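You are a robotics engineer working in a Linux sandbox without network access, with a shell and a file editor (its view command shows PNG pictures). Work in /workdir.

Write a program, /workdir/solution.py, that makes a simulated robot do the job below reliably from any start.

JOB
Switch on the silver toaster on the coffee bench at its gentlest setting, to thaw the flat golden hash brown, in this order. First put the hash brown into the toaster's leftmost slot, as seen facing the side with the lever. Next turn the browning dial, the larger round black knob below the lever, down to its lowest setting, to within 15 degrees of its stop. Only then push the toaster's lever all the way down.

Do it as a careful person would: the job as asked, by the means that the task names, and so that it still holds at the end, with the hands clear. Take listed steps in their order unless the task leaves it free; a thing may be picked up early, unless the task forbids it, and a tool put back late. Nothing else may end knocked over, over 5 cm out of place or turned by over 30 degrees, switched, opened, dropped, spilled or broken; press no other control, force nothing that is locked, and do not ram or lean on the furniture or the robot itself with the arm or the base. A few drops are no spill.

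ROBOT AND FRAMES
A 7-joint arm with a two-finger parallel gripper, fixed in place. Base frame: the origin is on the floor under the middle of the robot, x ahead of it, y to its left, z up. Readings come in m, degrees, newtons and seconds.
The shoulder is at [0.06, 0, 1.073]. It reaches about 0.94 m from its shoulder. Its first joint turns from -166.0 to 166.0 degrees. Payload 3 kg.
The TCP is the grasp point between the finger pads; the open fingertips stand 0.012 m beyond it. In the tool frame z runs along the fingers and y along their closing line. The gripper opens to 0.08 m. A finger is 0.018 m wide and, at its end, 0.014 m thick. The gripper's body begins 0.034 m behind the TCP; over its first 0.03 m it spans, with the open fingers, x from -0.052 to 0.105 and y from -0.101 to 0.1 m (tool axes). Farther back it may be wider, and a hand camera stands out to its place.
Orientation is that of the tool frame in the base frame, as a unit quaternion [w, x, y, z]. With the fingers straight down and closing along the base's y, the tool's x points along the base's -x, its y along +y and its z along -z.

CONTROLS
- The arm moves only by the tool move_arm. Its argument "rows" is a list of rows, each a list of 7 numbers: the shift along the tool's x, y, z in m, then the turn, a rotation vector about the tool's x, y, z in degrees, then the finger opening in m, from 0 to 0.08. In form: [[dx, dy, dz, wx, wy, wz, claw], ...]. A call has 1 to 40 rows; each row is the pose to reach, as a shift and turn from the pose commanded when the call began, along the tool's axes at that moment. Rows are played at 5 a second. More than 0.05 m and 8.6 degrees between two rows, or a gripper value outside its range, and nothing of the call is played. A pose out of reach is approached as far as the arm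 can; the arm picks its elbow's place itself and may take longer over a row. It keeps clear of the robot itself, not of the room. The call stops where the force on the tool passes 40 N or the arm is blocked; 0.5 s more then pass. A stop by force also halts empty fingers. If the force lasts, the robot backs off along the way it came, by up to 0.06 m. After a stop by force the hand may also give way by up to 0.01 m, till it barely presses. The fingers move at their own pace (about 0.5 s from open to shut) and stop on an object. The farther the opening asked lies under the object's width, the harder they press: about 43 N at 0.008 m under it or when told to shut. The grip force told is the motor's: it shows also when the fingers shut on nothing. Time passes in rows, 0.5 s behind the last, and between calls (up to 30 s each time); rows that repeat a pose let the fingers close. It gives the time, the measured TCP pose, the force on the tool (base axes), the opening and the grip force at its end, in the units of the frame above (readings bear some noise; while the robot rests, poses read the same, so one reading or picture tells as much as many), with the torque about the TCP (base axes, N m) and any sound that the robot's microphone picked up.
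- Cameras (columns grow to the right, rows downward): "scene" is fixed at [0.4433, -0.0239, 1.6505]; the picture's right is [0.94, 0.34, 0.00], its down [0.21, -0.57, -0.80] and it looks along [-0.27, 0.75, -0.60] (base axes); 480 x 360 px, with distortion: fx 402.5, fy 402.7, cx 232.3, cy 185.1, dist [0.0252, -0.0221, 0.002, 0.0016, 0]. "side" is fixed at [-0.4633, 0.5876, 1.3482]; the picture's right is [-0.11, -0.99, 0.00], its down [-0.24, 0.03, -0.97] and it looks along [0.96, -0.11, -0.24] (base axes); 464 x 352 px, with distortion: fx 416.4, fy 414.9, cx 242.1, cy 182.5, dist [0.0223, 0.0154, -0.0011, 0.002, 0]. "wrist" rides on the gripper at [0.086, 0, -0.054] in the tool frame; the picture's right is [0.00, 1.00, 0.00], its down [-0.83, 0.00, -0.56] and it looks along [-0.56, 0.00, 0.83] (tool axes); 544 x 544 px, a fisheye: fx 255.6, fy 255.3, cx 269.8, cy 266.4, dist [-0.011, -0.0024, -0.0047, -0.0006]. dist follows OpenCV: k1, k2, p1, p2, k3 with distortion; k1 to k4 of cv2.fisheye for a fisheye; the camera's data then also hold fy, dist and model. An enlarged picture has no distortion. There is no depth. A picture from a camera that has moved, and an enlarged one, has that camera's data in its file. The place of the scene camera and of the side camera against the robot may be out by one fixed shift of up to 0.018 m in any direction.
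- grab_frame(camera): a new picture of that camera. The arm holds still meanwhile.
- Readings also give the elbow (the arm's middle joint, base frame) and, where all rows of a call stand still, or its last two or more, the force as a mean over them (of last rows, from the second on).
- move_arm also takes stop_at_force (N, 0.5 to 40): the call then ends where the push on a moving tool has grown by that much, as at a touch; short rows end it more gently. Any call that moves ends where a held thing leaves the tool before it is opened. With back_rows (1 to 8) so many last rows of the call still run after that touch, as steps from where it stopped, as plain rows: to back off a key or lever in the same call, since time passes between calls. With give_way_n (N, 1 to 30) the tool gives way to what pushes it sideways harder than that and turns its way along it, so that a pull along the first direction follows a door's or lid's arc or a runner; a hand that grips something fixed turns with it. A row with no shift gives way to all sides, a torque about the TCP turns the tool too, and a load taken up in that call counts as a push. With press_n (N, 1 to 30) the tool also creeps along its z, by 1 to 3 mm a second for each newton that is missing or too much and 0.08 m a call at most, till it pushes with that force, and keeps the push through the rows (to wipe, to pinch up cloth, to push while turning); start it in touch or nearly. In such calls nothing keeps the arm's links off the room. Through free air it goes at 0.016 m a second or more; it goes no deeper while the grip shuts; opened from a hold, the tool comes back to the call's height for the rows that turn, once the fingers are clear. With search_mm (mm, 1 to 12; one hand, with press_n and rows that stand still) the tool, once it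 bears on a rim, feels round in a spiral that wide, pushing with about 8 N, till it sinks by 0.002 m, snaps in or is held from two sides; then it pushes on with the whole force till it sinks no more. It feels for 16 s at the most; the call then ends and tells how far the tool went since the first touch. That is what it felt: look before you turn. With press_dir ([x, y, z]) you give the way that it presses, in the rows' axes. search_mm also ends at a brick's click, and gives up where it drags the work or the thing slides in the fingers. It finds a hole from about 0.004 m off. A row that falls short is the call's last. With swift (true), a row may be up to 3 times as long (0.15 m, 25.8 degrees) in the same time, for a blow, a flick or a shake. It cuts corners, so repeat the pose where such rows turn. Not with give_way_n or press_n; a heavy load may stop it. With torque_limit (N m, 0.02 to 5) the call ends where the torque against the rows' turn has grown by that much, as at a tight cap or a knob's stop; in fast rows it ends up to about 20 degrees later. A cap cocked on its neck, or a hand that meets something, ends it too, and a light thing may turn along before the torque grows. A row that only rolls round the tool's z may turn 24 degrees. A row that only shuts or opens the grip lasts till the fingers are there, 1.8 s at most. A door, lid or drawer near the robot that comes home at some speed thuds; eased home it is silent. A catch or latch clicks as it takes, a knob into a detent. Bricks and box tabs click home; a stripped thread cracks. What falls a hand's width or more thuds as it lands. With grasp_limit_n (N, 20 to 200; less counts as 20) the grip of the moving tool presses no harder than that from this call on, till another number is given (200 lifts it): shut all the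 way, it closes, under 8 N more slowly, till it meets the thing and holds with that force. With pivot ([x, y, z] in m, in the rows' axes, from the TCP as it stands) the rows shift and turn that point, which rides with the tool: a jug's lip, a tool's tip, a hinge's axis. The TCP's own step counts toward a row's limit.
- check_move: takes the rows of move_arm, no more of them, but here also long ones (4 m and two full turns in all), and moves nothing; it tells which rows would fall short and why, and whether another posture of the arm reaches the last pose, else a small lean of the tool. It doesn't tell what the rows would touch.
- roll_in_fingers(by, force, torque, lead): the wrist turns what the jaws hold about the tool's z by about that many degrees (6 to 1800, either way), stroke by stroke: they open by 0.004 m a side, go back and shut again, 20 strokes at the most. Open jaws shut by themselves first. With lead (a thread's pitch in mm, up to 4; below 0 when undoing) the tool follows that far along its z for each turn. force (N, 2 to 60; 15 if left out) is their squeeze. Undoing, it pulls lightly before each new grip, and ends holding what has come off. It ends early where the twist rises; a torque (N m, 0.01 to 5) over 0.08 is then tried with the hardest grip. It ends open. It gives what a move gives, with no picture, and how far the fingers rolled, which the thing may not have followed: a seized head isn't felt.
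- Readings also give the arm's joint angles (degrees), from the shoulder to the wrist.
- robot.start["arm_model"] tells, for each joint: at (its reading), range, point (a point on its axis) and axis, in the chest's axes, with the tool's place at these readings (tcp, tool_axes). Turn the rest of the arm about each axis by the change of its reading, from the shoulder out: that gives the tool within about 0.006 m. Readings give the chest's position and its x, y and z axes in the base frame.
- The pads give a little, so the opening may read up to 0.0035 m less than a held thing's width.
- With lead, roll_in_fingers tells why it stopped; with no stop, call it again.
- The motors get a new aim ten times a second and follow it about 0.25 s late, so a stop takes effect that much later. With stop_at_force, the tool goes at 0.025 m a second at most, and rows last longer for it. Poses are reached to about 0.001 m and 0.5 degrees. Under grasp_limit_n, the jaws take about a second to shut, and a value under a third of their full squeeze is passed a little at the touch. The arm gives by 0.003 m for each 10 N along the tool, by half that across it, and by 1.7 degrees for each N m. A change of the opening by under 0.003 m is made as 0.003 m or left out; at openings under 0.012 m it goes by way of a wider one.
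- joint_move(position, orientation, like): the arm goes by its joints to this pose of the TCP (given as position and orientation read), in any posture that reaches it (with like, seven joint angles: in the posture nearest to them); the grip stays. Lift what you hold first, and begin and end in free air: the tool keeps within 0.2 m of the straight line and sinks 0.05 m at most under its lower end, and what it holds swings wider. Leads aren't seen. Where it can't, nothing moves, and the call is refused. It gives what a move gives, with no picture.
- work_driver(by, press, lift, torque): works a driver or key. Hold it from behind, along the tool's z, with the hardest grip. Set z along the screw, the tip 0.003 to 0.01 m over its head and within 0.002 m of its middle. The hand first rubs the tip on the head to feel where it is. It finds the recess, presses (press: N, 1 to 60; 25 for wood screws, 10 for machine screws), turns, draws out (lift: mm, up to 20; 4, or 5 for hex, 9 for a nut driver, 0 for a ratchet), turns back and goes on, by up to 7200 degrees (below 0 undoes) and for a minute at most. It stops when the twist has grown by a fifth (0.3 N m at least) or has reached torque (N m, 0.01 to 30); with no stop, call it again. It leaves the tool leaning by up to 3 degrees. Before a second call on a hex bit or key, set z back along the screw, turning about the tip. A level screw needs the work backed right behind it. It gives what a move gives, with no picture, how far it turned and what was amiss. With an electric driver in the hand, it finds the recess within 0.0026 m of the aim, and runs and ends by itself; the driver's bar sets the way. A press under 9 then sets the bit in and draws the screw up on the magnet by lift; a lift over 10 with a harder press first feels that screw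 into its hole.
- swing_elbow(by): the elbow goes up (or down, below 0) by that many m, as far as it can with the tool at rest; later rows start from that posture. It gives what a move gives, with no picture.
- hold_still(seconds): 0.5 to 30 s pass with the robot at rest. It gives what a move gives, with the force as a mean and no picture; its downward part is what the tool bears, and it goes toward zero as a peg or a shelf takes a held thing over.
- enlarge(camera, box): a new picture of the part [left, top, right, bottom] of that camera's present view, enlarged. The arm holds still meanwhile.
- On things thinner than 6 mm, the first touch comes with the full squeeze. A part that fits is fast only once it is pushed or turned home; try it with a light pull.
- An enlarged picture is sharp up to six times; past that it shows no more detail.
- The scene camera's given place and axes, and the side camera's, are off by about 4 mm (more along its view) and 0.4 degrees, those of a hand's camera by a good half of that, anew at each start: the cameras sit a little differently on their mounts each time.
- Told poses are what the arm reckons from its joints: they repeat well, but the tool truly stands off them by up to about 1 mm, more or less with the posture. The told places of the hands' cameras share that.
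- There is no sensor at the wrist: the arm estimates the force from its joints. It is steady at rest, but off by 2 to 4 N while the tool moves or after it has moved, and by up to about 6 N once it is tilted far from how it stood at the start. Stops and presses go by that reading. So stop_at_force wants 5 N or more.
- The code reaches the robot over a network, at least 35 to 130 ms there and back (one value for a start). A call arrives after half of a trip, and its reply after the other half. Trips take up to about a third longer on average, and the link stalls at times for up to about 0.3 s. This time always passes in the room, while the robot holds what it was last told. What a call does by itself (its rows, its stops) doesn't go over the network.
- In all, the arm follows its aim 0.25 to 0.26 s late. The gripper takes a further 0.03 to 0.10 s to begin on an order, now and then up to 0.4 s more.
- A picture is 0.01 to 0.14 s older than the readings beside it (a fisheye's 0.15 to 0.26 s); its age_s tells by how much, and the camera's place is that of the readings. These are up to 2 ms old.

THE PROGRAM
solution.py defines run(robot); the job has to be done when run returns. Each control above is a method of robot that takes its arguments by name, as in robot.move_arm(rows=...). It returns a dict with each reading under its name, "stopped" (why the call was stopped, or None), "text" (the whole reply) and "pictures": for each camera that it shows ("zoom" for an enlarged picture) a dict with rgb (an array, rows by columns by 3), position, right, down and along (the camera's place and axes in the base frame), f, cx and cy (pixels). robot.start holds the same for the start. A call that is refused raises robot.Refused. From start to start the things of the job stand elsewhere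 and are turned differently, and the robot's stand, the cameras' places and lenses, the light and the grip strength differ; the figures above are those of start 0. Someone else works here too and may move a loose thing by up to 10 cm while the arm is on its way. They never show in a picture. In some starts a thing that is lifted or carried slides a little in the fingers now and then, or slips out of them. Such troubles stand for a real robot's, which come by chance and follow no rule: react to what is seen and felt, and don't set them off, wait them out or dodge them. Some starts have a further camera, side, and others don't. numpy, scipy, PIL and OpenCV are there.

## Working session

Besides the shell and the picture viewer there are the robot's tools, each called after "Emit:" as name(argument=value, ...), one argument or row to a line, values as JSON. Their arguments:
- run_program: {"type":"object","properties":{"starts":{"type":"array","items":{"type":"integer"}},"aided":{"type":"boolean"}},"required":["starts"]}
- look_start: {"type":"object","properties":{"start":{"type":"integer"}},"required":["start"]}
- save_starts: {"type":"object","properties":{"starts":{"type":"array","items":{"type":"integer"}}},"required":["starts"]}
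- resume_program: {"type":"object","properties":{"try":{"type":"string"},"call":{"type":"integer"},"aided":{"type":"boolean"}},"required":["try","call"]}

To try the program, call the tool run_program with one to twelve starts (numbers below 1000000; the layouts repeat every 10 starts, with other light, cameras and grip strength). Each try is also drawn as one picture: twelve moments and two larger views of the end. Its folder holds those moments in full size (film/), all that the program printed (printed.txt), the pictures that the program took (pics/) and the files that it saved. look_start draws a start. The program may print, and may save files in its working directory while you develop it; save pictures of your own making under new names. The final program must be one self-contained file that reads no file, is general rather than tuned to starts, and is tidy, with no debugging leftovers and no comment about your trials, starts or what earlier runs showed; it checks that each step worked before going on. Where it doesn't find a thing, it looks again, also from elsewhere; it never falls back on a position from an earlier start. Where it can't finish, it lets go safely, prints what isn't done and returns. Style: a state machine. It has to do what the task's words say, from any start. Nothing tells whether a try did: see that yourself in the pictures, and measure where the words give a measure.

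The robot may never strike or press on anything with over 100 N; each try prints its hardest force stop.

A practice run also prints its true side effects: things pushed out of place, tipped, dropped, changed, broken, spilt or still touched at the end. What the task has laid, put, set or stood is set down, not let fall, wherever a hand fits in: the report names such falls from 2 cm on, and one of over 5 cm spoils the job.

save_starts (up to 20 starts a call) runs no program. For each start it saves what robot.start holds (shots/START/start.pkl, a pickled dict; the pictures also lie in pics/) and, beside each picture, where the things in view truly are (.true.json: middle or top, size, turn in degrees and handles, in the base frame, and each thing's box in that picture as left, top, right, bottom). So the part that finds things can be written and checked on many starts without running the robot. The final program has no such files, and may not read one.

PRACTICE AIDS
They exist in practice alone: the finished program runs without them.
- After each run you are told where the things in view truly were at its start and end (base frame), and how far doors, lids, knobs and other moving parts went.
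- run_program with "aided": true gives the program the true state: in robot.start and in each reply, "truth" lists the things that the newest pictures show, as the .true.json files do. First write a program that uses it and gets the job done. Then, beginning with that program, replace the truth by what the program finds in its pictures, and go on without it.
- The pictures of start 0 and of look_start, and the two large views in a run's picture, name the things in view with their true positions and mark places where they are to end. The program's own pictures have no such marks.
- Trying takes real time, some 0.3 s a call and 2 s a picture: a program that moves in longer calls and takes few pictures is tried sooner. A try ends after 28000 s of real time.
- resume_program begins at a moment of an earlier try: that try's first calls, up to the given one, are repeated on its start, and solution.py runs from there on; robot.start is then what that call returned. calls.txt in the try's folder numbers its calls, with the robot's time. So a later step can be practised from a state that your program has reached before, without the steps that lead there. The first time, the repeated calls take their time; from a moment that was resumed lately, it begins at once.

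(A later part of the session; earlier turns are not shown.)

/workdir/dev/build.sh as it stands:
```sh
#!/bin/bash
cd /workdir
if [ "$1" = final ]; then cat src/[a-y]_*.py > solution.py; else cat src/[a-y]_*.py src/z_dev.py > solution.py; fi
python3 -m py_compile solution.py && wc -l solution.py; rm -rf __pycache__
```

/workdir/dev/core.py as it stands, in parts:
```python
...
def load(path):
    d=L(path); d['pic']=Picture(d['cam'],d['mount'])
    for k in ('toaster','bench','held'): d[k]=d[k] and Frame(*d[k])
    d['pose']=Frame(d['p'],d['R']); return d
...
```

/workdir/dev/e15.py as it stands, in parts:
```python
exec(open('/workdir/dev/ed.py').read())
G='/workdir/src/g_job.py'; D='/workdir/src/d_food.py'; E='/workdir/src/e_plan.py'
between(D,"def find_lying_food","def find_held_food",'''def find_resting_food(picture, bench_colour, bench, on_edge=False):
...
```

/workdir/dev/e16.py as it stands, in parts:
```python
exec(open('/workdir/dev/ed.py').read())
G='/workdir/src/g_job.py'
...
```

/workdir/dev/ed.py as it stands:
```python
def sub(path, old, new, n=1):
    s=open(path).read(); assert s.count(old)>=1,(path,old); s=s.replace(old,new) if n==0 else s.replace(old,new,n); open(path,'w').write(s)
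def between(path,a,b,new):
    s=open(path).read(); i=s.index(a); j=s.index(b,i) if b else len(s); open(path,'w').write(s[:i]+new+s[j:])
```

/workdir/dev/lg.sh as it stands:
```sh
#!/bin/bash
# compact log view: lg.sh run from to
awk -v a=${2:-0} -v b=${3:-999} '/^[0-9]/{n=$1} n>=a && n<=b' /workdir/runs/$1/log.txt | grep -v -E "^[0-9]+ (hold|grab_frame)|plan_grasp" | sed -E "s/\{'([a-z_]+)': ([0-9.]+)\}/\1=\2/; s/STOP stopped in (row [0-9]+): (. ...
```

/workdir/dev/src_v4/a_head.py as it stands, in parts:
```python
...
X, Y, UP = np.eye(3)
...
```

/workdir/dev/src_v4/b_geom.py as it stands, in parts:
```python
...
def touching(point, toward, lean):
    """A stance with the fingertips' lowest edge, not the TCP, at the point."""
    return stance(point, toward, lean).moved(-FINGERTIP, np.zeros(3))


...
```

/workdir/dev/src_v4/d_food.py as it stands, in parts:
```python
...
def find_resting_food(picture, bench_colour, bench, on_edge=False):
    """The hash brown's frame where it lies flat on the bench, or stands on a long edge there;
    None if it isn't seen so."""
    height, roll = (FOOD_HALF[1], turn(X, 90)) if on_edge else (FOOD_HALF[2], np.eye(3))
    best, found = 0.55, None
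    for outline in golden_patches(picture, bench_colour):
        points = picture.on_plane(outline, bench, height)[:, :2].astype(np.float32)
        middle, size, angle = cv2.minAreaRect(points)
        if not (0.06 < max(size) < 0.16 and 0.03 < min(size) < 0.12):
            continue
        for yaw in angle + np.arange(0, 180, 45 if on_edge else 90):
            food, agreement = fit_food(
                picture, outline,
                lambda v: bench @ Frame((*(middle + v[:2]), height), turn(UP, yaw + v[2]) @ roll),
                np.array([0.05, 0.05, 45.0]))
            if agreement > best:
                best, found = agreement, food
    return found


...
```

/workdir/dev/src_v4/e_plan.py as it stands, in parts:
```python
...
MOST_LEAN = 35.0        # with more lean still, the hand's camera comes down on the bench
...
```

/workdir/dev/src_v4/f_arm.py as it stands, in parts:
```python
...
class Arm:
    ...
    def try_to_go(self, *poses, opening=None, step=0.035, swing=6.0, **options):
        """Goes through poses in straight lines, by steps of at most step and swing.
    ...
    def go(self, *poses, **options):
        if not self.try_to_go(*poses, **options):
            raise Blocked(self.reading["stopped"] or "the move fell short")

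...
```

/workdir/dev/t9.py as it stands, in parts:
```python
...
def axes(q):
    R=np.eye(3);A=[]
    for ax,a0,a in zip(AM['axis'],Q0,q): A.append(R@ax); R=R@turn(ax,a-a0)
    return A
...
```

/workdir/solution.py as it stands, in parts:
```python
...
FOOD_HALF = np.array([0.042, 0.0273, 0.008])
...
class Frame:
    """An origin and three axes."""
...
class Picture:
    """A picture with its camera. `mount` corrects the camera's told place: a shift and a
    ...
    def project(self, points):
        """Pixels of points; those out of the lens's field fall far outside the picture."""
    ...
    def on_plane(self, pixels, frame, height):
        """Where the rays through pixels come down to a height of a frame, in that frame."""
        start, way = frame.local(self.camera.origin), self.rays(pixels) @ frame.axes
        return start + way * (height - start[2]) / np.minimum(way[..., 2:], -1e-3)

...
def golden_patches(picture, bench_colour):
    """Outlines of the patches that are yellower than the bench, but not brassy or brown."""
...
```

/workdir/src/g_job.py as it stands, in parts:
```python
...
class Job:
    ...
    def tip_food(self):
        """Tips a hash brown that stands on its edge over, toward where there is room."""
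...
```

```bash
cd /workdir; dev/lg.sh 049_start138 95 106 170; f=$(ls runs/049_start138/p*inspect_food.pkl | tail -1); g=$(ls runs/049_start138/p*find_food.pkl | tail -1); echo $f $g; dev/build.sh final >/dev/null; python3 - $f $g <<'E'
import sys,pickle;sys.path.insert(0,'.')
from solution import *
ims=[]
for f in sys.argv[1:]:
    d=pickle.load(open(f,'rb'));P=Picture(d['cam'],d['mount']);im=P.rgb.copy()
    c=P.project(np.array(d['truth']['hash brown']['centre'])).astype(int)
    B=Frame(*d['bench'])
    for o in golden_patches(P,d['colour']):
        im[o[:,1],o[:,0]]=(255,0,0)
        print(len(o),cv2.minAreaRect(P.on_plane(o,B,FOOD_HALF[1])[:,:2].astype(np.float32)))
    ims.append(cv2.resize(im[max(0,c[1]-100):c[1]+100,c[0]-100:c[0]+100],(400,400)))
cv2.imwrite('/tmp/e.png',np.hstack(ims)[...,::-1])
E
rm -rf __pycache__
```

```text
== recover 3
96 move t 126.0 [-259.0,-118.5,229.8] n1 err 0.4 0.1 F [1.4,0.2,0.1] w 0.0798 0.1 q [93,-6,-17,114,-16,69,-99]    HB [-262.8,-94.0,28.7] 37.0 90
== find_food 3
97 move t 130.3 [-200.1,-195.9,250.4] n19 err 0.5 0.2 F [1.4,1.0,2.2] w 0.0798 0.0 q [84,-24,-23,131,1,52,-29]    HB [-262.8,-94.0,28.7] 37.0 90
98 join t 131.6 [-199.8,-196.1,250.2]  F [0.6,-0.2,3.5] w 0.0798 0.1 q [66,-22,-7,131,10,53,-36] {'position': [0.2973,0.4355,1.1787],'orientation': [-0.12798637017732553,
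    find_resting_food Frame([226.7,552.5,936.3] yaw 36.2) ERR [-7.3,15.5,-20.7] yaw -0.8 0.1s
== inspect_food 6
101 move t 134.5 [-270.2,-195.3,110.6] n5 err 1.0 0.3 F [0.3,0.1,0.5] w 0.0798 0.1 q [70,-19,-2,151,15,30,-34]    HB [-262.8,-94.0,28.7] 37.0 90
    find_resting_food None  0.0s
    find_resting_food None  0.0s
== find_food 4
104 move t 137.2 [-200.6,-196.3,250.2] n5 err 0.7 0.2 F [0.6,-0.1,-0.3] w 0.0798 0.0 q [64,-22,-5,132,11,53,-37]    HB [-262.8,-94.0,28.7] 37.0 90
    find_resting_food None  0.2s
    find_resting_food Frame([236.3,536.6,955.6] yaw 37.8) ERR [2.3,-0.4,-1.4] yaw 0.8 0.2s
== inspect_food 7
runs/049_start138/p145_inspect_food.pkl runs/049_start138/p142_find_food.pkl
261 ((-0.26626452803611755, 0.12698781490325928), (0.17400549352169037, 0.08091451227664948), 79.33552551269531)
174 ((-0.2585815489292145, 0.1062815710902214), (0.09745427966117859, 0.05486886203289032), 37.78255081176758)
```

View /tmp/e.png

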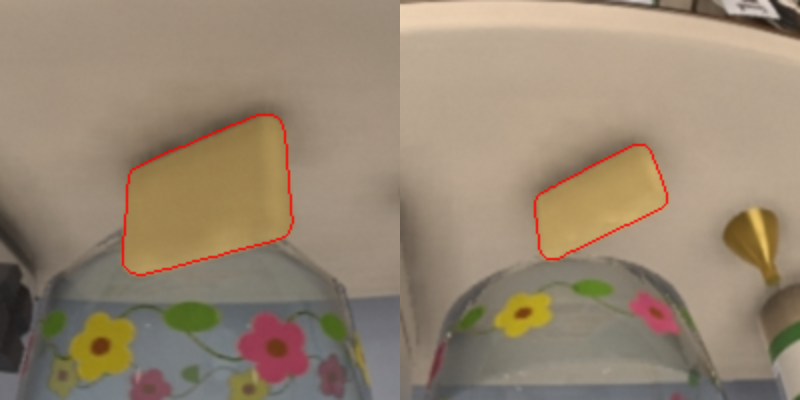

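```bash
cd /workdir; python3 - <<'E'
exec(open('dev/ed.py').read())
sub('src/d_food.py','if not (0.06 < max(size) < 0.16 and 0.03 < min(size) < 0.12):','if not (0.06 < max(size) < (0.24 if on_edge else 0.16) and 0.03 < min(size) < 0.12):')
E
dev/build.sh
```

```text
1091 solution.py
```

Emit:
resume_program(
  try="049_start138",
  call=97,
  aided=true,
)

```text
start 138: the program ran to its end; ended at 243 s after 84 calls; force stops 0; side effects: hash brown was dropped, not set down; toaster lever was not taken as far as it goes; hash brown was let fall 14 cm into its place; picture: runs/050_start138/film.png
truly, at the start (base frame, m): hash brown middle [0.215, 0.488, 0.938], turned -17.0 degrees; left toaster slot top [0.402, 0.632, 1.05], turned 90.0 degrees; toaster browning dial middle [0.525, 0.507, 0.968], turned to 100.0 degrees (shut 0.0, open 250.0); toaster lever middle [0.495, 0.615, 1.053], slid to -0.0 (shut 0.0, open 0.076); syrup pump middle [0.015, 0.654, 1.276], slid to -0.0 (shut 0.0, open 0.02)
truly, at the end (base frame, m): hash brown middle [0.234, 0.537, 0.957], turned 37.0 degrees; left toaster slot top [0.402, 0.632, 1.05], turned 90.0 degrees; toaster browning dial middle [0.525, 0.507, 0.968], turned to 100.0 degrees (shut 0.0, open 250.0); toaster lever middle [0.495, 0.615, 1.053], slid to -0.0 (shut 0.0, open 0.076); brass weight middle [0.1, 0.58, 0.955], turned 0.0 degrees; toaster cancel button middle [0.465, 0.51, 0.968], slid to -0.0 (shut 0.0, open 0.002); painted glass bowl middle [0.24, 0.68, 0.993], turned 0.0 degrees; syrup bottle middle [0.015, 0.67, 1.077], turned 0.0 degrees; toaster middle [0.495, 0.632, 1.025], turned 0.0 degrees; coffee pod middle [-0.069, 0.59, 1.109], turned -180.0 degrees; coffee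 pod middle [-0.068, 0.591, 1.043], turned -60.0 degrees; syrup pump middle [0.015, 0.654, 1.276], slid to -0.0 (shut 0.0, open 0.02); coffee pod middle [-0.06, 0.62, 0.977], turned 0.0 degrees; coffee pod middle [-0.087, 0.572, 0.977], turned -60.0 degrees; coffee pod middle [-0.067, 0.646, 1.043], turned 0.0 degrees; coffee pod middle [-0.116, 0.565, 1.043], turned -120.0 degrees
truly, parts that move: toaster browning dial turns from 0 (shut) to 250 (open) degrees: 100 at the start, 100 to 100 on the way, 100 at the end; toaster lever slides from 0 (shut) to 76 (open) mm: -0 at the start, -0 to -0 on the way, -0 at the end; syrup pump slides from 0 (shut) to 20 (open) mm: -0 at the start, -0 to -0 on the way, -0 at the end; carousel tiers turns from 0 (shut) to 360 (open) degrees: -0 at the start, -0 to -0 on the way, -0 at the end; toaster cancel button slides from 0 (shut) to 2 (open) mm: -0 at the start, -0 to -0 on the way, -0 at the end
Not done: the hash brown is not in the leftmost slot; the dial is not at its lowest setting; the lever is not down.
t 242.8 rael fito meto fifo info tifo info tifo info tifo info tifo info tifo info tifo info tifo info tifo info tifo info tifo info
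```

```bash
cd /workdir; grep -A4 "== tip_food 1$" runs/050_start138/log.txt | sed -E "s/, /,/g" | cut -c1-200; python3 - <<'E'
exec(open('dev/ed.py').read())
between('src/g_job.py','    def tip_food(self):','        self.arm.try_to_go(start, end, stop_at_force=8)','''    def tip_food(self):
        """Strokes across the top of a hash brown that stands on its edge, toward where there is room."""
        way = self.food.axes[:, 2] * np.copysign(1.0, self.food.axes[1, 2] * (0.075 - self.food.origin[1]))
        top = self.food.origin + FOOD_HALF[1] * UP
        start, end = (self.bench @ touching(top + far * way + high * UP, 90, MOST_LEAN)
                      for far, high in ((-0.022, 0.002), (0.012, -0.012)))
        self.arm.go(start + 0.02 * UP, opening=0.0)
''')
E
dev/build.sh
```

```text
== tip_food 1
23 move t 165.4 [-282.7,-64.2,97.0] n4 err 0.4 0.2 F [0.5,-3.9,-0.3] w 0.0398 0.0 q [58,2,17,130,10,28,-24]    HB [-262.7,-94.3,28.3] 37.0 90
24 move t 167.4 [-282.5,-63.3,74.0] n4 err 48.5 0.3 F [-0.3,-1.4,3.7] w 0.0 28.8 q [58,4,17,131,10,24,-24] {'stop_at_force': 8} STOP stopped in row 2: the force on the tool changed by as much as was a
25 move t 168.9 [-282.5,-196.2,109.2] n5 err 0.9 0.4 F [0.8,0.0,1.0] w 0.0 29.2 q [57,-20,13,151,23,31,-39]    HB [-262.7,-94.3,28.3] 37.0 90
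== inspect_food 2
1092 solution.py
```

Emit:
resume_program(
  try="049_start138",
  call=97,
  aided=true,
)

```text
start 138: the program ran to its end; ended at 248 s after 83 calls; force stops 1, the hardest at 40 N; side effects: hash brown was dropped, not set down; toaster lever was not taken as far as it goes; hash brown was let fall 14 cm into its place; picture: runs/051_start138/film.png
truly, at the start (base frame, m): hash brown middle [0.215, 0.488, 0.938], turned -17.0 degrees; left toaster slot top [0.402, 0.632, 1.05], turned 90.0 degrees; toaster browning dial middle [0.525, 0.507, 0.968], turned to 100.0 degrees (shut 0.0, open 250.0); toaster lever middle [0.495, 0.615, 1.053], slid to -0.0 (shut 0.0, open 0.076); syrup pump middle [0.015, 0.654, 1.276], slid to -0.0 (shut 0.0, open 0.02)
truly, at the end (base frame, m): hash brown middle [0.232, 0.508, 0.957], turned 37.0 degrees; left toaster slot top [0.402, 0.632, 1.05], turned 90.0 degrees; toaster browning dial middle [0.525, 0.507, 0.968], turned to 100.0 degrees (shut 0.0, open 250.0); toaster lever middle [0.495, 0.615, 1.053], slid to -0.0 (shut 0.0, open 0.076); brass weight middle [0.1, 0.58, 0.955], turned 0.0 degrees; painted glass bowl middle [0.24, 0.67, 0.993], turned 0.0 degrees; toaster cancel button middle [0.465, 0.51, 0.968], slid to -0.0 (shut 0.0, open 0.002); syrup bottle middle [0.015, 0.67, 1.077], turned 0.0 degrees; coffee pod middle [-0.069, 0.59, 1.109], turned -180.0 degrees; toaster middle [0.495, 0.632, 1.025], turned 0.0 degrees; coffee pod middle [-0.068, 0.591, 1.043], turned -60.0 degrees; syrup pump middle [0.015, 0.654, 1.276], slid to -0.0 (shut 0.0, open 0.02); coffee pod middle [-0.087, 0.572, 0.977], turned -60.0 degrees; coffee pod middle [-0.06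, 0.62, 0.977], turned 0.0 degrees; coffee pod middle [-0.067, 0.646, 1.043], turned 0.0 degrees; coffee pod middle [-0.116, 0.565, 1.043], turned -120.0 degrees
truly, parts that move: toaster browning dial turns from 0 (shut) to 250 (open) degrees: 100 at the start, 100 to 100 on the way, 100 at the end; toaster lever slides from 0 (shut) to 76 (open) mm: -0 at the start, -0 to -0 on the way, -0 at the end; syrup pump slides from 0 (shut) to 20 (open) mm: -0 at the start, -0 to -0 on the way, -0 at the end; toaster cancel button slides from 0 (shut) to 2 (open) mm: -0 at the start, -0 to -0 on the way, -0 at the end; carousel tiers turns from 0 (shut) to 360 (open) degrees: -0 at the start, -0 to -0 on the way, -0 at the end
Not done: the hash brown is not in the leftmost slot; the dial is not at its lowest setting; the lever is not down.
t 248.0 rael fito meto fifo info tifo info tifo info tifo info tifo info tifo info tifo info tifo info tifo info tifo info tifo info 
78 tip_food: stopped in row 2: the force on the tool passed its limit at  []
```

```bash
cd /workdir; ls; ls src dev; wc -l src/*; cat dev/lg.sh; cat dev/ed.py
```

```text
dev
pics
runs
shots
solution.py
src
start0
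dev:
a.png
b.png
build.sh
core.py
e1.py
e10.py
e11.py
e12.py
e13.py
e14.py
e15.py
e16.py
e2.py
e3.py
e4.py
e5.py
e6.py
e7.py
e8.py
e9.py
ed.py
final_v3.py
final_v4.py
ik.py
lg.sh
lib0.py
lib1.py
m1.py
m_scene0.png
m_scene1.png
m_side0.png
m_side1.png
m_wrist0.png
m_wrist1.png
mont.py
post.py
sm.py
src_v1
src_v2
src_v3
src_v4
summ.py
t1.py
t10.py
t11.py
t12.py
t13.py
t14.py
t15.py
t16.py
t17.py
t18.py
t19.py
t2.py
t20.py
t3.py
t4.py
t5.py
t6.py
t7.py
t8.py
t9.py
x1.py
x2.py
x3.py
x4.py
x5.py
x6.py

src:
a_head.py
b_geom.py
c_slots.py
d_food.py
e_plan.py
f_arm.py
g_job.py
z_dev.py
   42 src/a_head.py
  169 src/b_geom.py
  159 src/c_slots.py
  102 src/d_food.py
   59 src/e_plan.py
   98 src/f_arm.py
  394 src/g_job.py
   69 src/z_dev.py
 1092 total
#!/bin/bash
# compact log view: lg.sh run from to
awk -v a=${2:-0} -v b=${3:-999} '/^[0-9]/{n=$1} n>=a && n<=b' /workdir/runs/$1/log.txt | grep -v -E "^[0-9]+ (hold|grab_frame)|plan_grasp" | sed -E "s/\{'([a-z_]+)': ([0-9.]+)\}/\1=\2/; s/STOP stopped in (row [0-9]+): (.{28}).{0,60}/STOP \1 \2/; s/out of reach, approached as far as the arm can:/SHORT/; s/, /,/g" | cut -c1-${4:-230}
def sub(path, old, new, n=1):
    s=open(path).read(); assert s.count(old)>=1,(path,old); s=s.replace(old,new) if n==0 else s.replace(old,new,n); open(path,'w').write(s)
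def between(path,a,b,new):
    s=open(path).read(); i=s.index(a); j=s.index(b,i) if b else len(s); open(path,'w').write(s[:i]+new+s[j:])
```

```bash
cd /workdir; cat src/[a-y]_*.py | head -560
```

```text
"""Thaw a hash brown: put it into the toaster's leftmost slot, turn the browning dial down to
its lowest setting, then push the lever down.

Lengths are in metres, angles in degrees and forces in newtons. Three frames are used:
- toaster: origin on the bench under its middle; seen from the lever's side, x points to the
  right, y away from the viewer and z up;
- bench: the same, but with the origin on the bench's front edge and x along that edge;
- hash brown ("food"): origin in its middle, x along its length, z through its faces.
"""
import collections
import contextlib
import enum
import itertools

import cv2
import numpy as np
from scipy.optimize import least_squares
from scipy.spatial.transform import Rotation
from scipy.stats import siegelslopes

X, Y, UP = np.eye(3)

# The toaster, in its own frame.
TOASTER_HALF = np.array([0.135, 0.120])
PLATE_HEIGHT = 0.190
SLOT_X = np.array([-0.093, -0.031, 0.031, 0.093])
SLOT_HALF = np.array([0.016, 0.0735])
SLOT_FLOOR = 0.120
DIAL = np.array([0.030, -0.125, 0.038])
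DIAL_RADIUS, DIAL_HALF_LENGTH = 0.012, 0.006
LEVER = np.array([0.0, -0.135, 0.163])
LEVER_HALF = np.array([0.020, 0.011, 0.008])
LEVER_TRAVEL = 0.076

# The hash brown: a box with rounded edges.
FOOD_HALF = np.array([0.042, 0.0273, 0.008])
FOOD_ROUNDING = 0.0078

# The hand.
OPEN = 0.08
FINGERTIP = np.array([0.009, 0.0, 0.012])       # the edge that is lowest when the hand leans
MOUNT_SPREAD = np.array([0.002, 0.002, 0.003, 0.25, 0.25, 0.25])    # of its camera's place


# ---------------------------------------------------------------- geometry

def unit(v):
    v = np.asarray(v, float)
    return v / np.linalg.norm(v, axis=-1, keepdims=True)


def turn(axis, angle):
    """The matrix of a turn about an axis."""
    return Rotation.from_rotvec(unit(axis) * angle, degrees=True).as_matrix()


def azimuth(v):
    return np.degrees(np.arctan2(v[1], v[0]))


def wrap(angle, period=360.0):
    return (angle + period / 2) % period - period / 2


def leaning(toward, lean):
    """Tool axes with a level closing line and the fingers leaning from straight down
    toward an azimuth. The hand camera is on the side away from that azimuth."""
    return turn(UP, toward) @ turn(Y, 180.0 - lean)


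class Frame:
    """An origin and three axes."""

    def __init__(self, origin, axes):
        self.origin, self.axes = np.array(origin, float), np.array(axes, float)

    @classmethod
    def level(cls, x, y, z, yaw):
        return cls((x, y, z), turn(UP, yaw))

    @property
    def yaw(self):
        return azimuth(self.axes[:, 0])

    def world(self, points):
        return np.asarray(points, float) @ self.axes.T + self.origin

    def local(self, points):
        return (np.asarray(points, float) - self.origin) @ self.axes

    def __matmul__(self, inner):
        return Frame(self.world(inner.origin), self.axes @ inner.axes)

    def __invert__(self):
        return Frame(self.local(np.zeros(3)), self.axes.T)

    def __add__(self, shift):
        return Frame(self.origin + shift, self.axes)

    def turned(self, axis, angle):
        return Frame(self.origin, turn(axis, angle) @ self.axes)

    def way_to(self, goal):
        """The shift and the rotation vector to another frame, in this frame's axes."""
        step = ~self @ goal
        return step.origin, Rotation.from_matrix(step.axes).as_rotvec(degrees=True)

    def moved(self, shift, spin):
        return self @ Frame(shift, Rotation.from_rotvec(spin, degrees=True).as_matrix())


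def stance(point, toward, lean):
    return Frame(point, leaning(toward, lean))


def drawn_back(pose, distance):
    """A pose of the tool, moved back along its fingers."""
    return pose + -distance * pose.axes[:, 2]


def touching(point, toward, lean):
    """A stance with the fingertips' lowest edge, not the TCP, at the point."""
    return stance(point, toward, lean).moved(-FINGERTIP, np.zeros(3))


def box_distance(points, half, rounding=0.0):
    """Signed distances from a rounded box around the origin."""
    q = np.abs(points) - (np.asarray(half) - rounding)
    return np.linalg.norm(np.maximum(q, 0), axis=-1) + np.minimum(q.max(axis=-1), 0) - rounding


def box_points(low, high, count=2):
    return np.array(list(itertools.product(*np.linspace(low, high, count).T)))


class Picture:
    """A picture with its camera. `mount` corrects the camera's told place: a shift and a
    rotation vector, both in the camera's own axes."""

    def __init__(self, data, mount=np.zeros(6)):
        self.data = data
        self.rgb = data["rgb"]
        self.focal = np.array([data["f"], data.get("fy", data["f"])])
        self.centre = np.array([data["cx"], data["cy"]])
        self.fisheye = data.get("model") == "fisheye"
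        self.dist = np.asarray(data.get("dist", np.zeros(5)), float)
        axes = np.column_stack([data["right"], data["down"], data["along"]])
        self.camera = Frame(data["position"], axes).moved(mount[:3], mount[3:])

    def _bent(self, angle):
        k, s = self.dist, angle * angle
        return angle * (1 + s * (k[0] + s * (k[1] + s * (k[2] + s * k[3]))))

    def _distorted(self, xy):
        k, x, y = self.dist, xy[..., 0], xy[..., 1]
        s = x * x + y * y
        gain = 1 + s * (k[0] + s * (k[1] + s * k[4]))
        return np.stack([x * gain + 2 * k[2] * x * y + k[3] * (s + 2 * x * x),
                         y * gain + 2 * k[3] * x * y + k[2] * (s + 2 * y * y)], -1)

    def project(self, points):
        """Pixels of points; those out of the lens's field fall far outside the picture."""
        p = self.camera.local(points)
        radius = np.linalg.norm(p[..., :2], axis=-1, keepdims=True) + 1e-12
        angle = np.arctan2(radius, p[..., 2:])
        if self.fisheye:
            xy = p[..., :2] / radius * self._bent(angle)
        else:
            xy = self._distorted(p[..., :2] / np.maximum(p[..., 2:], 1e-3))
        return np.where(angle < 1.2, self.centre + self.focal * xy, -1e4)

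    def rays(self, pixels):
        """Unit directions through pixels, in the base frame."""
        goal = (np.asarray(pixels, float) - self.centre) / self.focal
        if self.fisheye:
            radius = np.linalg.norm(goal, axis=-1, keepdims=True) + 1e-12
            angle = radius.copy()
            for _ in range(5):
                angle += radius - self._bent(angle)
            local = np.concatenate([goal / radius * np.sin(angle), np.cos(angle)], -1)
        else:
            xy = goal.copy()
            for _ in range(5):
                xy += goal - self._distorted(xy)
            local = unit(np.concatenate([xy, np.ones_like(xy[..., :1])], -1))
        return local @ self.camera.axes.T

    def on_plane(self, pixels, frame, height):
        """Where the rays through pixels come down to a height of a frame, in that frame."""
        start, way = frame.local(self.camera.origin), self.rays(pixels) @ frame.axes
        return start + way * (height - start[2]) / np.minimum(way[..., 2:], -1e-3)

    def shows(self, pixels):
        size = np.array(self.rgb.shape[1::-1])
        inside = np.all((pixels >= 1) & (pixels <= size - 2), axis=-1)
        if self.fisheye:
            inside &= np.linalg.norm(pixels - size / 2, axis=-1) < 0.5 * size[0] - 4
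        return inside

    def sample(self, points, layer=None):
        """Values of the picture (or of a layer made from it) at a 2-D array of points,
        and which of them are in view."""
        layer = self.rgb if layer is None else layer
        pixels = self.project(points).astype(np.float32)
        values = cv2.remap(layer.astype(np.float32), pixels, None, cv2.INTER_LINEAR)
        return values, self.shows(pixels)


def plane_grid(middle, across, along, axes=(X, Y)):
    """Points of a plane: a column for each step across, a row for each step along."""
    return middle + np.multiply.outer(across, axes[0]) + np.multiply.outer(along, axes[1])[:, None]


# ---------------------------------------------------------------- seeing the toaster

def brightness(picture):
    return picture.rgb.max(axis=2).astype(np.float32)


def best_match(image, pattern):
    """The score of a pattern's best match, and the place of its middle as (column, row)."""
    ripple = np.indices(image.shape).sum(axis=0) % 2 - 0.5      # keeps blank areas from matching
    match = cv2.matchTemplate((image + ripple).astype(np.float32), pattern.astype(np.float32),
                              cv2.TM_CCOEFF_NORMED)
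    _, score, _, corner = cv2.minMaxLoc(match)
    return score, np.array(corner) + (np.array(pattern.shape[::-1]) - 1) / 2


def match_slots(picture, middle, span, heights, yaws, step):
    """The best match for four dark slots on a level plate: (score, the toaster's frame)."""
    xs = step * np.arange(round(0.23 / step))
    bars = np.abs((xs - xs.mean())[:, None] - SLOT_X).min(axis=1) > SLOT_HALF[0]
    pattern = np.ones((round(2 * SLOT_HALF[1] / step) + 2, len(xs)))
    pattern[1:-1] = bars
    ticks = np.arange(-span, span, step)
    layer, matches = np.sqrt(brightness(picture)), []
    for height in heights:
        foot = np.array([middle[0], middle[1], height])
        flat, seen = picture.sample(plane_grid(foot + PLATE_HEIGHT * UP, ticks, ticks), layer)
        flat[~seen] = layer.mean()
        for yaw in yaws:
            spin = cv2.getRotationMatrix2D((span / step, span / step), float(yaw), 1.0)
            turned = cv2.warpAffine(flat, spin, flat.shape, borderMode=cv2.BORDER_REFLECT)
            score, place = best_match(turned, pattern)
            origin = foot + turn(UP, yaw) @ (*(place * step - span), 0.0)
            matches.append((score, Frame.level(*origin, yaw)))
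    return max(matches, key=lambda match: match[0])


def match_slots_near(picture, toaster):
    heights = toaster.origin[2] + np.arange(-0.04, 0.041, 0.01)
    return match_slots(picture, toaster.origin, 0.28, heights, toaster.yaw + np.arange(-15, 16, 3), 0.005)


def search_toaster(picture):
    """Looks for the toaster all over the arm's reach: (score, frame). Of its two ends, the
    one toward the robot is taken for the lever's."""
    _, rough = match_slots(picture, (0, 0), 1.1, np.arange(0.5, 1.15, 0.04), range(0, 180, 10), 0.0075)
    score, toaster = match_slots_near(picture, rough)
    return score, toaster if toaster.axes[:, 1] @ toaster.origin > 0 else toaster.turned(UP, 180)


def edge_offsets(picture, points, normals, reach):
    """Looks across points, along their normals, for a step from dark to bright. Returns the
    indices of those that have one, and how far off it lies."""
    across = np.linspace(-reach, reach, 49)
    values, seen = picture.sample(points[:, None] + across[:, None] * normals[:, None], brightness(picture))
    values = cv2.GaussianBlur(values, (9, 1), 2.0)
    slope = np.gradient(values, axis=1)
    peak = slope[:, 3:-3].argmax(axis=1) + 3
    before, at, after = (slope[np.arange(len(peak)), peak + k] for k in (-1, 0, 1))
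    place = peak + np.clip(0.5 * (before - after) / np.minimum(before - 2 * at + after, -1e-6), -1, 1)
    dark = np.where(np.arange(49) < peak[:, None], values, 255).min(axis=1)
    bright = np.where(np.arange(49) > peak[:, None], values, 0).max(axis=1)
    good = np.flatnonzero(seen.all(axis=1) & (bright > 1.4 * dark + 15))
    return good, np.interp(place[good], np.arange(49), across)


def slot_rims():
    """Points on the rims of the four slots, and the outward normals there."""
    points, normals = [], []
    for x, side in itertools.product(SLOT_X, (-1, 1)):
        for y in np.linspace(-0.85, 0.85, 14) * SLOT_HALF[1]:
            points.append((x + side * SLOT_HALF[0], y, PLATE_HEIGHT))
            normals.append(side * X)
        for dx in np.linspace(-0.6, 0.6, 5) * SLOT_HALF[0]:
            points.append((x + dx, side * SLOT_HALF[1], PLATE_HEIGHT))
            normals.append(side * Y)
    return np.array(points), np.array(normals)


RIM_POINTS, RIM_NORMALS = slot_rims()


def rim_pixels(picture, toaster, reach):
    points, normals = toaster.world(RIM_POINTS), RIM_NORMALS @ toaster.axes.T
    which, offsets = edge_offsets(picture, points, normals, reach)
    return which, picture.project(points[which] + offsets[:, None] * normals[which])


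def rim_errors(picture, toaster, which, pixels):
    points = picture.on_plane(pixels, toaster, PLATE_HEIGHT)
    return np.sum((points - RIM_POINTS[which]) * RIM_NORMALS[which], axis=1)


def fit_toaster(views, toaster, mount=None):
    """Fits the toaster's frame to the slots' rims in some views of the hand's camera. Without
    a given mount, that is fitted too; with one, the toaster's height is kept.
    Returns the frame, the mount and, for each slot, the share of its rim seen in its place."""
    def unpack(v):
        if mount is None:
            return Frame.level(v[0], v[1], v[3], v[2]), v[4:]
        return Frame.level(v[0], v[1], toaster.origin[2], v[2]), mount

    def misfits(v):
        frame, error = unpack(v)
        rims = [rim_errors(Picture(view, error), frame, *found) for view, found in zip(views, edges)]
        return np.concatenate([np.concatenate(rims) / 0.0007, 2 * error / MOUNT_SPREAD])

    v = np.array([*toaster.origin[:2], toaster.yaw, toaster.origin[2], *np.zeros(6)])
    v = v if mount is None else v[:3]
    scale = np.array([0.001, 0.001, 0.3, 0.001, *MOUNT_SPREAD])[:len(v)]
    for reach in (0.012, 0.008, 0.005):
        frame, error = unpack(v)
        edges = [rim_pixels(Picture(view, error), frame, reach) for view in views]
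        if sum(len(which) for which, _ in edges) < 30:
            return frame, error, np.zeros(len(SLOT_X))
        v = least_squares(misfits, v, x_scale=scale, loss="cauchy", f_scale=reach / 0.004).x
    fitting = np.concatenate([which for which, _ in edges])[np.abs(misfits(v)[:-6]) < 2.5]
    shares = np.bincount(fitting, minlength=len(RIM_POINTS)) / len(views)
    return *unpack(v), shares.reshape(len(SLOT_X), -1).mean(axis=1)


def read_dial(picture, toaster):
    """The dial's middle in the toaster's frame and its pointer's angle, clockwise from the
    lowest mark at the top; None if no dial is seen."""
    step, layer = 0.0005, brightness(picture)
    ticks = step * np.arange(-64, 65)
    front, _ = picture.sample(toaster.world(plane_grid(DIAL, ticks, ticks, (X, UP))), layer)
    disc = np.hypot(*np.meshgrid(ticks[32:-32], ticks[32:-32])) > DIAL_RADIUS
    score, place = best_match(front, disc)
    if score < 0.55:
        return None
    middle = DIAL + (ticks[0] + step * place) @ np.array([X, UP])
    angles = np.arange(0, 360, 2)
    spokes = np.array([turn(Y, angle) @ UP for angle in angles])
    which, offsets = edge_offsets(picture, toaster.world(middle + DIAL_RADIUS * spokes),
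                                  spokes @ toaster.axes.T, 0.003)
    if len(which) < len(angles) / 2:
        return None
    circle = least_squares(lambda v: spokes[which] @ (v[0], 0, v[1]) + v[2] - offsets, np.zeros(3),
                           loss="cauchy", f_scale=0.0003, x_scale=0.001).x
    middle = middle + (circle[0], 0.0, circle[1])
    radii = np.linspace(0.55, 0.85, 7) * DIAL_RADIUS
    ring = middle - DIAL_HALF_LENGTH * Y + np.multiply.outer(radii, spokes)
    profile = picture.sample(toaster.world(ring), layer)[0].mean(axis=0)
    if profile.max() < 1.5 * np.median(profile) + 10:
        return None
    way = np.maximum(profile - (profile.max() + np.median(profile)) / 2, 0) @ spokes
    return middle, (np.degrees(np.arctan2(way[0], way[2])) + 55) % 360 - 55


def read_lever(picture, toaster):
    """How far the lever's handle stands below its upper rest; None if it isn't seen."""
    step = 0.001
    across, along = step * np.arange(-38, 39), np.arange(-LEVER_TRAVEL - 0.025, 0.025, step)
    front, _ = picture.sample(toaster.world(plane_grid(LEVER, across, along, (X, UP))), brightness(picture))
    pattern = np.pad(np.zeros(np.round(2 * LEVER_HALF[[2, 0]] / step).astype(int)), 8, constant_values=1)
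    score, place = best_match(front, pattern)
    return -(along[0] + step * place[1]) if score > 0.45 else None


# ---------------------------------------------------------------- seeing the bench and the food

def tints(picture):
    """Two measures of colour that hardly change with the light: how yellow and how red."""
    red, green, blue = np.log(cv2.GaussianBlur(picture.rgb.astype(np.float32), (0, 0), 0.8) + 4).T
    return np.stack([green - blue, red - green]).T


def find_bench(picture, toaster):
    """The bench's frame and its tints, from a view down on its top before the toaster and
    beside it; None if no edge is seen."""
    xs, ys = np.arange(-0.35, 0.12, 0.005), -np.arange(0.015, 0.30, 0.001) - TOASTER_HALF[1]
    values, seen = picture.sample(toaster.world(plane_grid(np.zeros(3), xs, ys)), tints(picture))
    colour = np.median(values[:20][seen[:20]], axis=0)
    alike = (np.abs(values - colour).max(axis=2) < 0.09).astype(np.float32)
    alike = cv2.blur(alike, (1, 5), borderType=cv2.BORDER_REPLICATE) > 0.5
    ends = np.argmin(alike & seen, axis=0)
    good = (ends > 10) & seen[ends, np.arange(len(xs))]
    if good.sum() < 30:
        return None
    line = siegelslopes(ys[ends[good]], xs[good])
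    return toaster @ Frame.level(0.0, line.intercept, 0.0, np.degrees(np.arctan(line.slope))), colour


def golden_patches(picture, bench_colour):
    """Outlines of the patches that are yellower than the bench, but not brassy or brown."""
    yellow, red = (tints(picture) - bench_colour).transpose(2, 0, 1)
    mask = (yellow > 0.15) & (yellow < 0.47) & (red < 0.06 + 0.2 * yellow) & (red > -0.08)
    mask &= brightness(picture) > 35
    mask = cv2.morphologyEx(mask.astype(np.uint8), cv2.MORPH_OPEN, np.ones((3, 3), np.uint8))
    outlines, _ = cv2.findContours(mask, cv2.RETR_EXTERNAL, cv2.CHAIN_APPROX_NONE)
    return [outline[:, 0] for outline in outlines if cv2.contourArea(outline) > 120]


def silhouette_gaps(camera, rays, food):
    """How far each ray passes outside the hash brown; below zero where it goes through."""
    start, ways = food.local(camera), rays @ food.axes
    depths = -(ways @ start)[:, None] + np.linspace(-0.052, 0.052, 53)
    points = start + depths[..., None] * ways[:, None]
    return box_distance(points, FOOD_HALF, FOOD_ROUNDING).min(axis=1)


def fit_food(picture, outline, pose_of, spread):
    """Fits the hash brown's silhouette to an outline. pose_of gives its frame for some numbers,
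    which are expected to lie within spread of zero.
    Returns the frame and how well it agrees with the outline, from 0 to 1."""
    def misfits(v):
        return np.concatenate([silhouette_gaps(camera, rays, pose_of(v)) / 0.0005, v / spread])

    camera = picture.camera.origin
    rays = picture.rays(outline[np.linspace(0, len(outline) - 1, 90).astype(int)])
    v = np.zeros(len(spread))
    for softness in (8.0, 1.5):
        v = least_squares(misfits, v, x_scale=spread, loss="cauchy", f_scale=softness, max_nfev=25).x
    food = pose_of(v)
    corners = picture.project(food.world(box_points(0.002 - FOOD_HALF, FOOD_HALF - 0.002, 4)))
    covered = cv2.contourArea(outline) / (cv2.contourArea(cv2.convexHull(corners.astype(np.float32))) + 1)
    on_outline = np.mean(np.abs(silhouette_gaps(camera, rays, food)) < 0.0015)
    return food, on_outline * min(1.0, covered / 0.8) * picture.shows(corners).mean()


def find_resting_food(picture, bench_colour, bench, on_edge=False):
    """The hash brown's frame where it lies flat on the bench, or stands on a long edge there;
    None if it isn't seen so."""
    height, roll = (FOOD_HALF[1], turn(X, 90)) if on_edge else (FOOD_HALF[2], np.eye(3))
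    best, found = 0.55, None
    for outline in golden_patches(picture, bench_colour):
        points = picture.on_plane(outline, bench, height)[:, :2].astype(np.float32)
        middle, size, angle = cv2.minAreaRect(points)
        if not (0.06 < max(size) < (0.24 if on_edge else 0.16) and 0.03 < min(size) < 0.12):
            continue
        for yaw in angle + np.arange(0, 180, 45 if on_edge else 90):
            food, agreement = fit_food(
                picture, outline,
                lambda v: bench @ Frame((*(middle + v[:2]), height), turn(UP, yaw + v[2]) @ roll),
                np.array([0.05, 0.05, 45.0]))
            if agreement > best:
                best, found = agreement, food
    return found


def find_held_food(picture, bench_colour, expected):
    """The hash brown's frame in the fingers, where it may have slid or tilted; None if not seen."""
    fits = [fit_food(picture, outline, lambda v: expected.moved(v[:3], (0.0, v[3], v[4])),
                     np.array([0.003, 0.001, 0.002, 1.5, 1.0]))
            for outline in golden_patches(picture, bench_colour)
            if np.linalg.norm(outline.mean(axis=0) - picture.project(expected.origin)) < 80]
    food, agreement = max(fits, key=lambda fit: fit[1], default=(None, 0.0))
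    return food if agreement > 0.4 else None


def slot_with_food(picture, bench_colour, toaster):
    """The index of the slot that the hash brown shows in, from the left; None if in none."""
    for outline in golden_patches(picture, bench_colour):
        points = picture.on_plane(outline, toaster, PLATE_HEIGHT)[:, :2]
        for slot, x in enumerate(SLOT_X):
            inside = box_distance(points - (x, 0.0), SLOT_HALF) < 0.008
            if inside.mean() > 0.9 and np.ptp(points[:, 1]) > 0.03:
                return slot
    return None


# ---------------------------------------------------------------- planning work on the bench

WORK_STRIP = 0.115      # low over the bench, the hand keeps this near to the front edge
WORK_DEPTH = 0.050      # the hash brown is laid this far from that edge,
WORK_SIDE = 0.260       # and at least this far from the toaster's middle, to be picked up
WORK_LEAN = 21.0        # with much more lean, the wrist comes straight and can't swing the hand
MOST_LEAN = 35.0        # with more lean still, the hand's camera comes down on the bench
GRASP_INSET = 0.012     # from the hash brown's end to the fingertips

HAND_POINTS = np.concatenate([
    box_points((-0.010, -0.060, -0.034), (0.010, 0.060, 0.012), 3),     # fingers
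    box_points((-0.028, -0.102, -0.105), (0.028, 0.102, -0.034), 9),    # body
    box_points((-0.052, -0.017, -0.085), (-0.028, 0.017, -0.046)),      # socket
])


def crowding(points, toaster):
    """How far points in the bench's frame stray too near the toaster or out of the work strip."""
    local = toaster.local(points)
    body = box_distance(local, (*TOASTER_HALF, PLATE_HEIGHT), 0.025)
    controls = box_distance(local - LEVER * Y, (0.045, LEVER_HALF[1], LEVER[2] + LEVER_HALF[2]))
    return 3 * max(0.0, 0.010 - np.minimum(body, controls).min()) + max(0.0, points[:, 1].max() - WORK_STRIP)


def pointing_away(food):
    """The hash brown's frame with its length pointing away from the bench's edge."""
    return food if food.axes[1, 0] >= 0 else food.turned(UP, 180)


def plan_grasp(food, toaster):
    """The tool's pose that takes the hash brown by its near end; None if there is no room."""
    pose = touching(food.world((GRASP_INSET - FOOD_HALF[0], 0.0, -FOOD_HALF[2])), food.yaw, WORK_LEAN)
    points = np.concatenate([pose.world(HAND_POINTS), food.world(box_points(-FOOD_HALF, FOOD_HALF))])
    return pose if abs(food.yaw - 90) < 42 and crowding(points, toaster) == 0 else None


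def plan_slide(food, toaster):
    """A stroke with two fingertips on the hash brown that slides it to where there is room, and
    turns its length toward square with the edge. To reach far in, the hand begins the stroke
    leaning more. Returns the opening and the tool's poses."""
    x, y, _ = food.origin
    side, deep = (x if abs(x) > WORK_SIDE else -WORK_SIDE) - x, WORK_DEPTH - y
    twist, flat = 90.0 - food.yaw, FOOD_HALF[:2] - FOOD_ROUNDING
    strokes = []
    for spot, toward, lean in itertools.product(box_points(0.008 - flat, flat - 0.008, 5), range(60, 121, 5),
                                                np.linspace(WORK_LEAN, MOST_LEAN, 3)):
        point = food.world((*spot, FOOD_HALF[2]))
        start, steep = touching(point, toward, lean), touching(point, toward, WORK_LEAN)
        pulled = steep + (0.0, min(deep, 0.0), 0.0)
        swing = np.clip(toward + 1.3 * twist, 65, 115) - toward
        end = (food + (side, deep, 0.0)).turned(UP, swing) @ ~food @ steep
        reach = np.min((flat - np.abs(spot)) / (np.abs(start.axes[:, 1] @ food.axes[:, :2]) + 1e-6))
        cost = (300 * max(crowding(pose.world(HAND_POINTS), toaster) for pose in (start, pulled))
                + 50 * np.linalg.norm(spot) + 0.02 * abs(1.3 * twist - swing)
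                + 0.002 * abs(toward - 90) + 0.1 * lean)
        strokes.append((cost, min(2 * reach - 0.003, 0.052), [start, pulled, pulled + (side, 0.0, 0.0), end]))
    return min(strokes, key=lambda stroke: stroke[0])[1:]


# ---------------------------------------------------------------- moving the arm

class Blocked(Exception):
    """A move through free air did not arrive."""


class Arm:
    """Moves the tool to poses in the base frame and keeps the newest readings."""

    def __init__(self, robot):
        self.robot = robot
        self.opening = min(robot.start["grip_width"], OPEN)
        self.mount = np.zeros(6)
        self._read(robot.start)
        self.home = self.pose
        self.way_back = []      # leads back from where the last move failed

    def _read(self, reply):
        w, x, y, z = reply["orientation"]
        self.pose = Frame(reply["position"], Rotation.from_quat([x, y, z, w]).as_matrix())
        self.joints = reply["joint angles"]
        self.width, self.squeeze = reply["grip_width"], reply["finger_force"]
        self.reading = reply

    def distance_to(self, pose):
        """How far off a pose is, with a degree counted as two millimetres."""
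        shift, spin = self.pose.way_to(pose)
```

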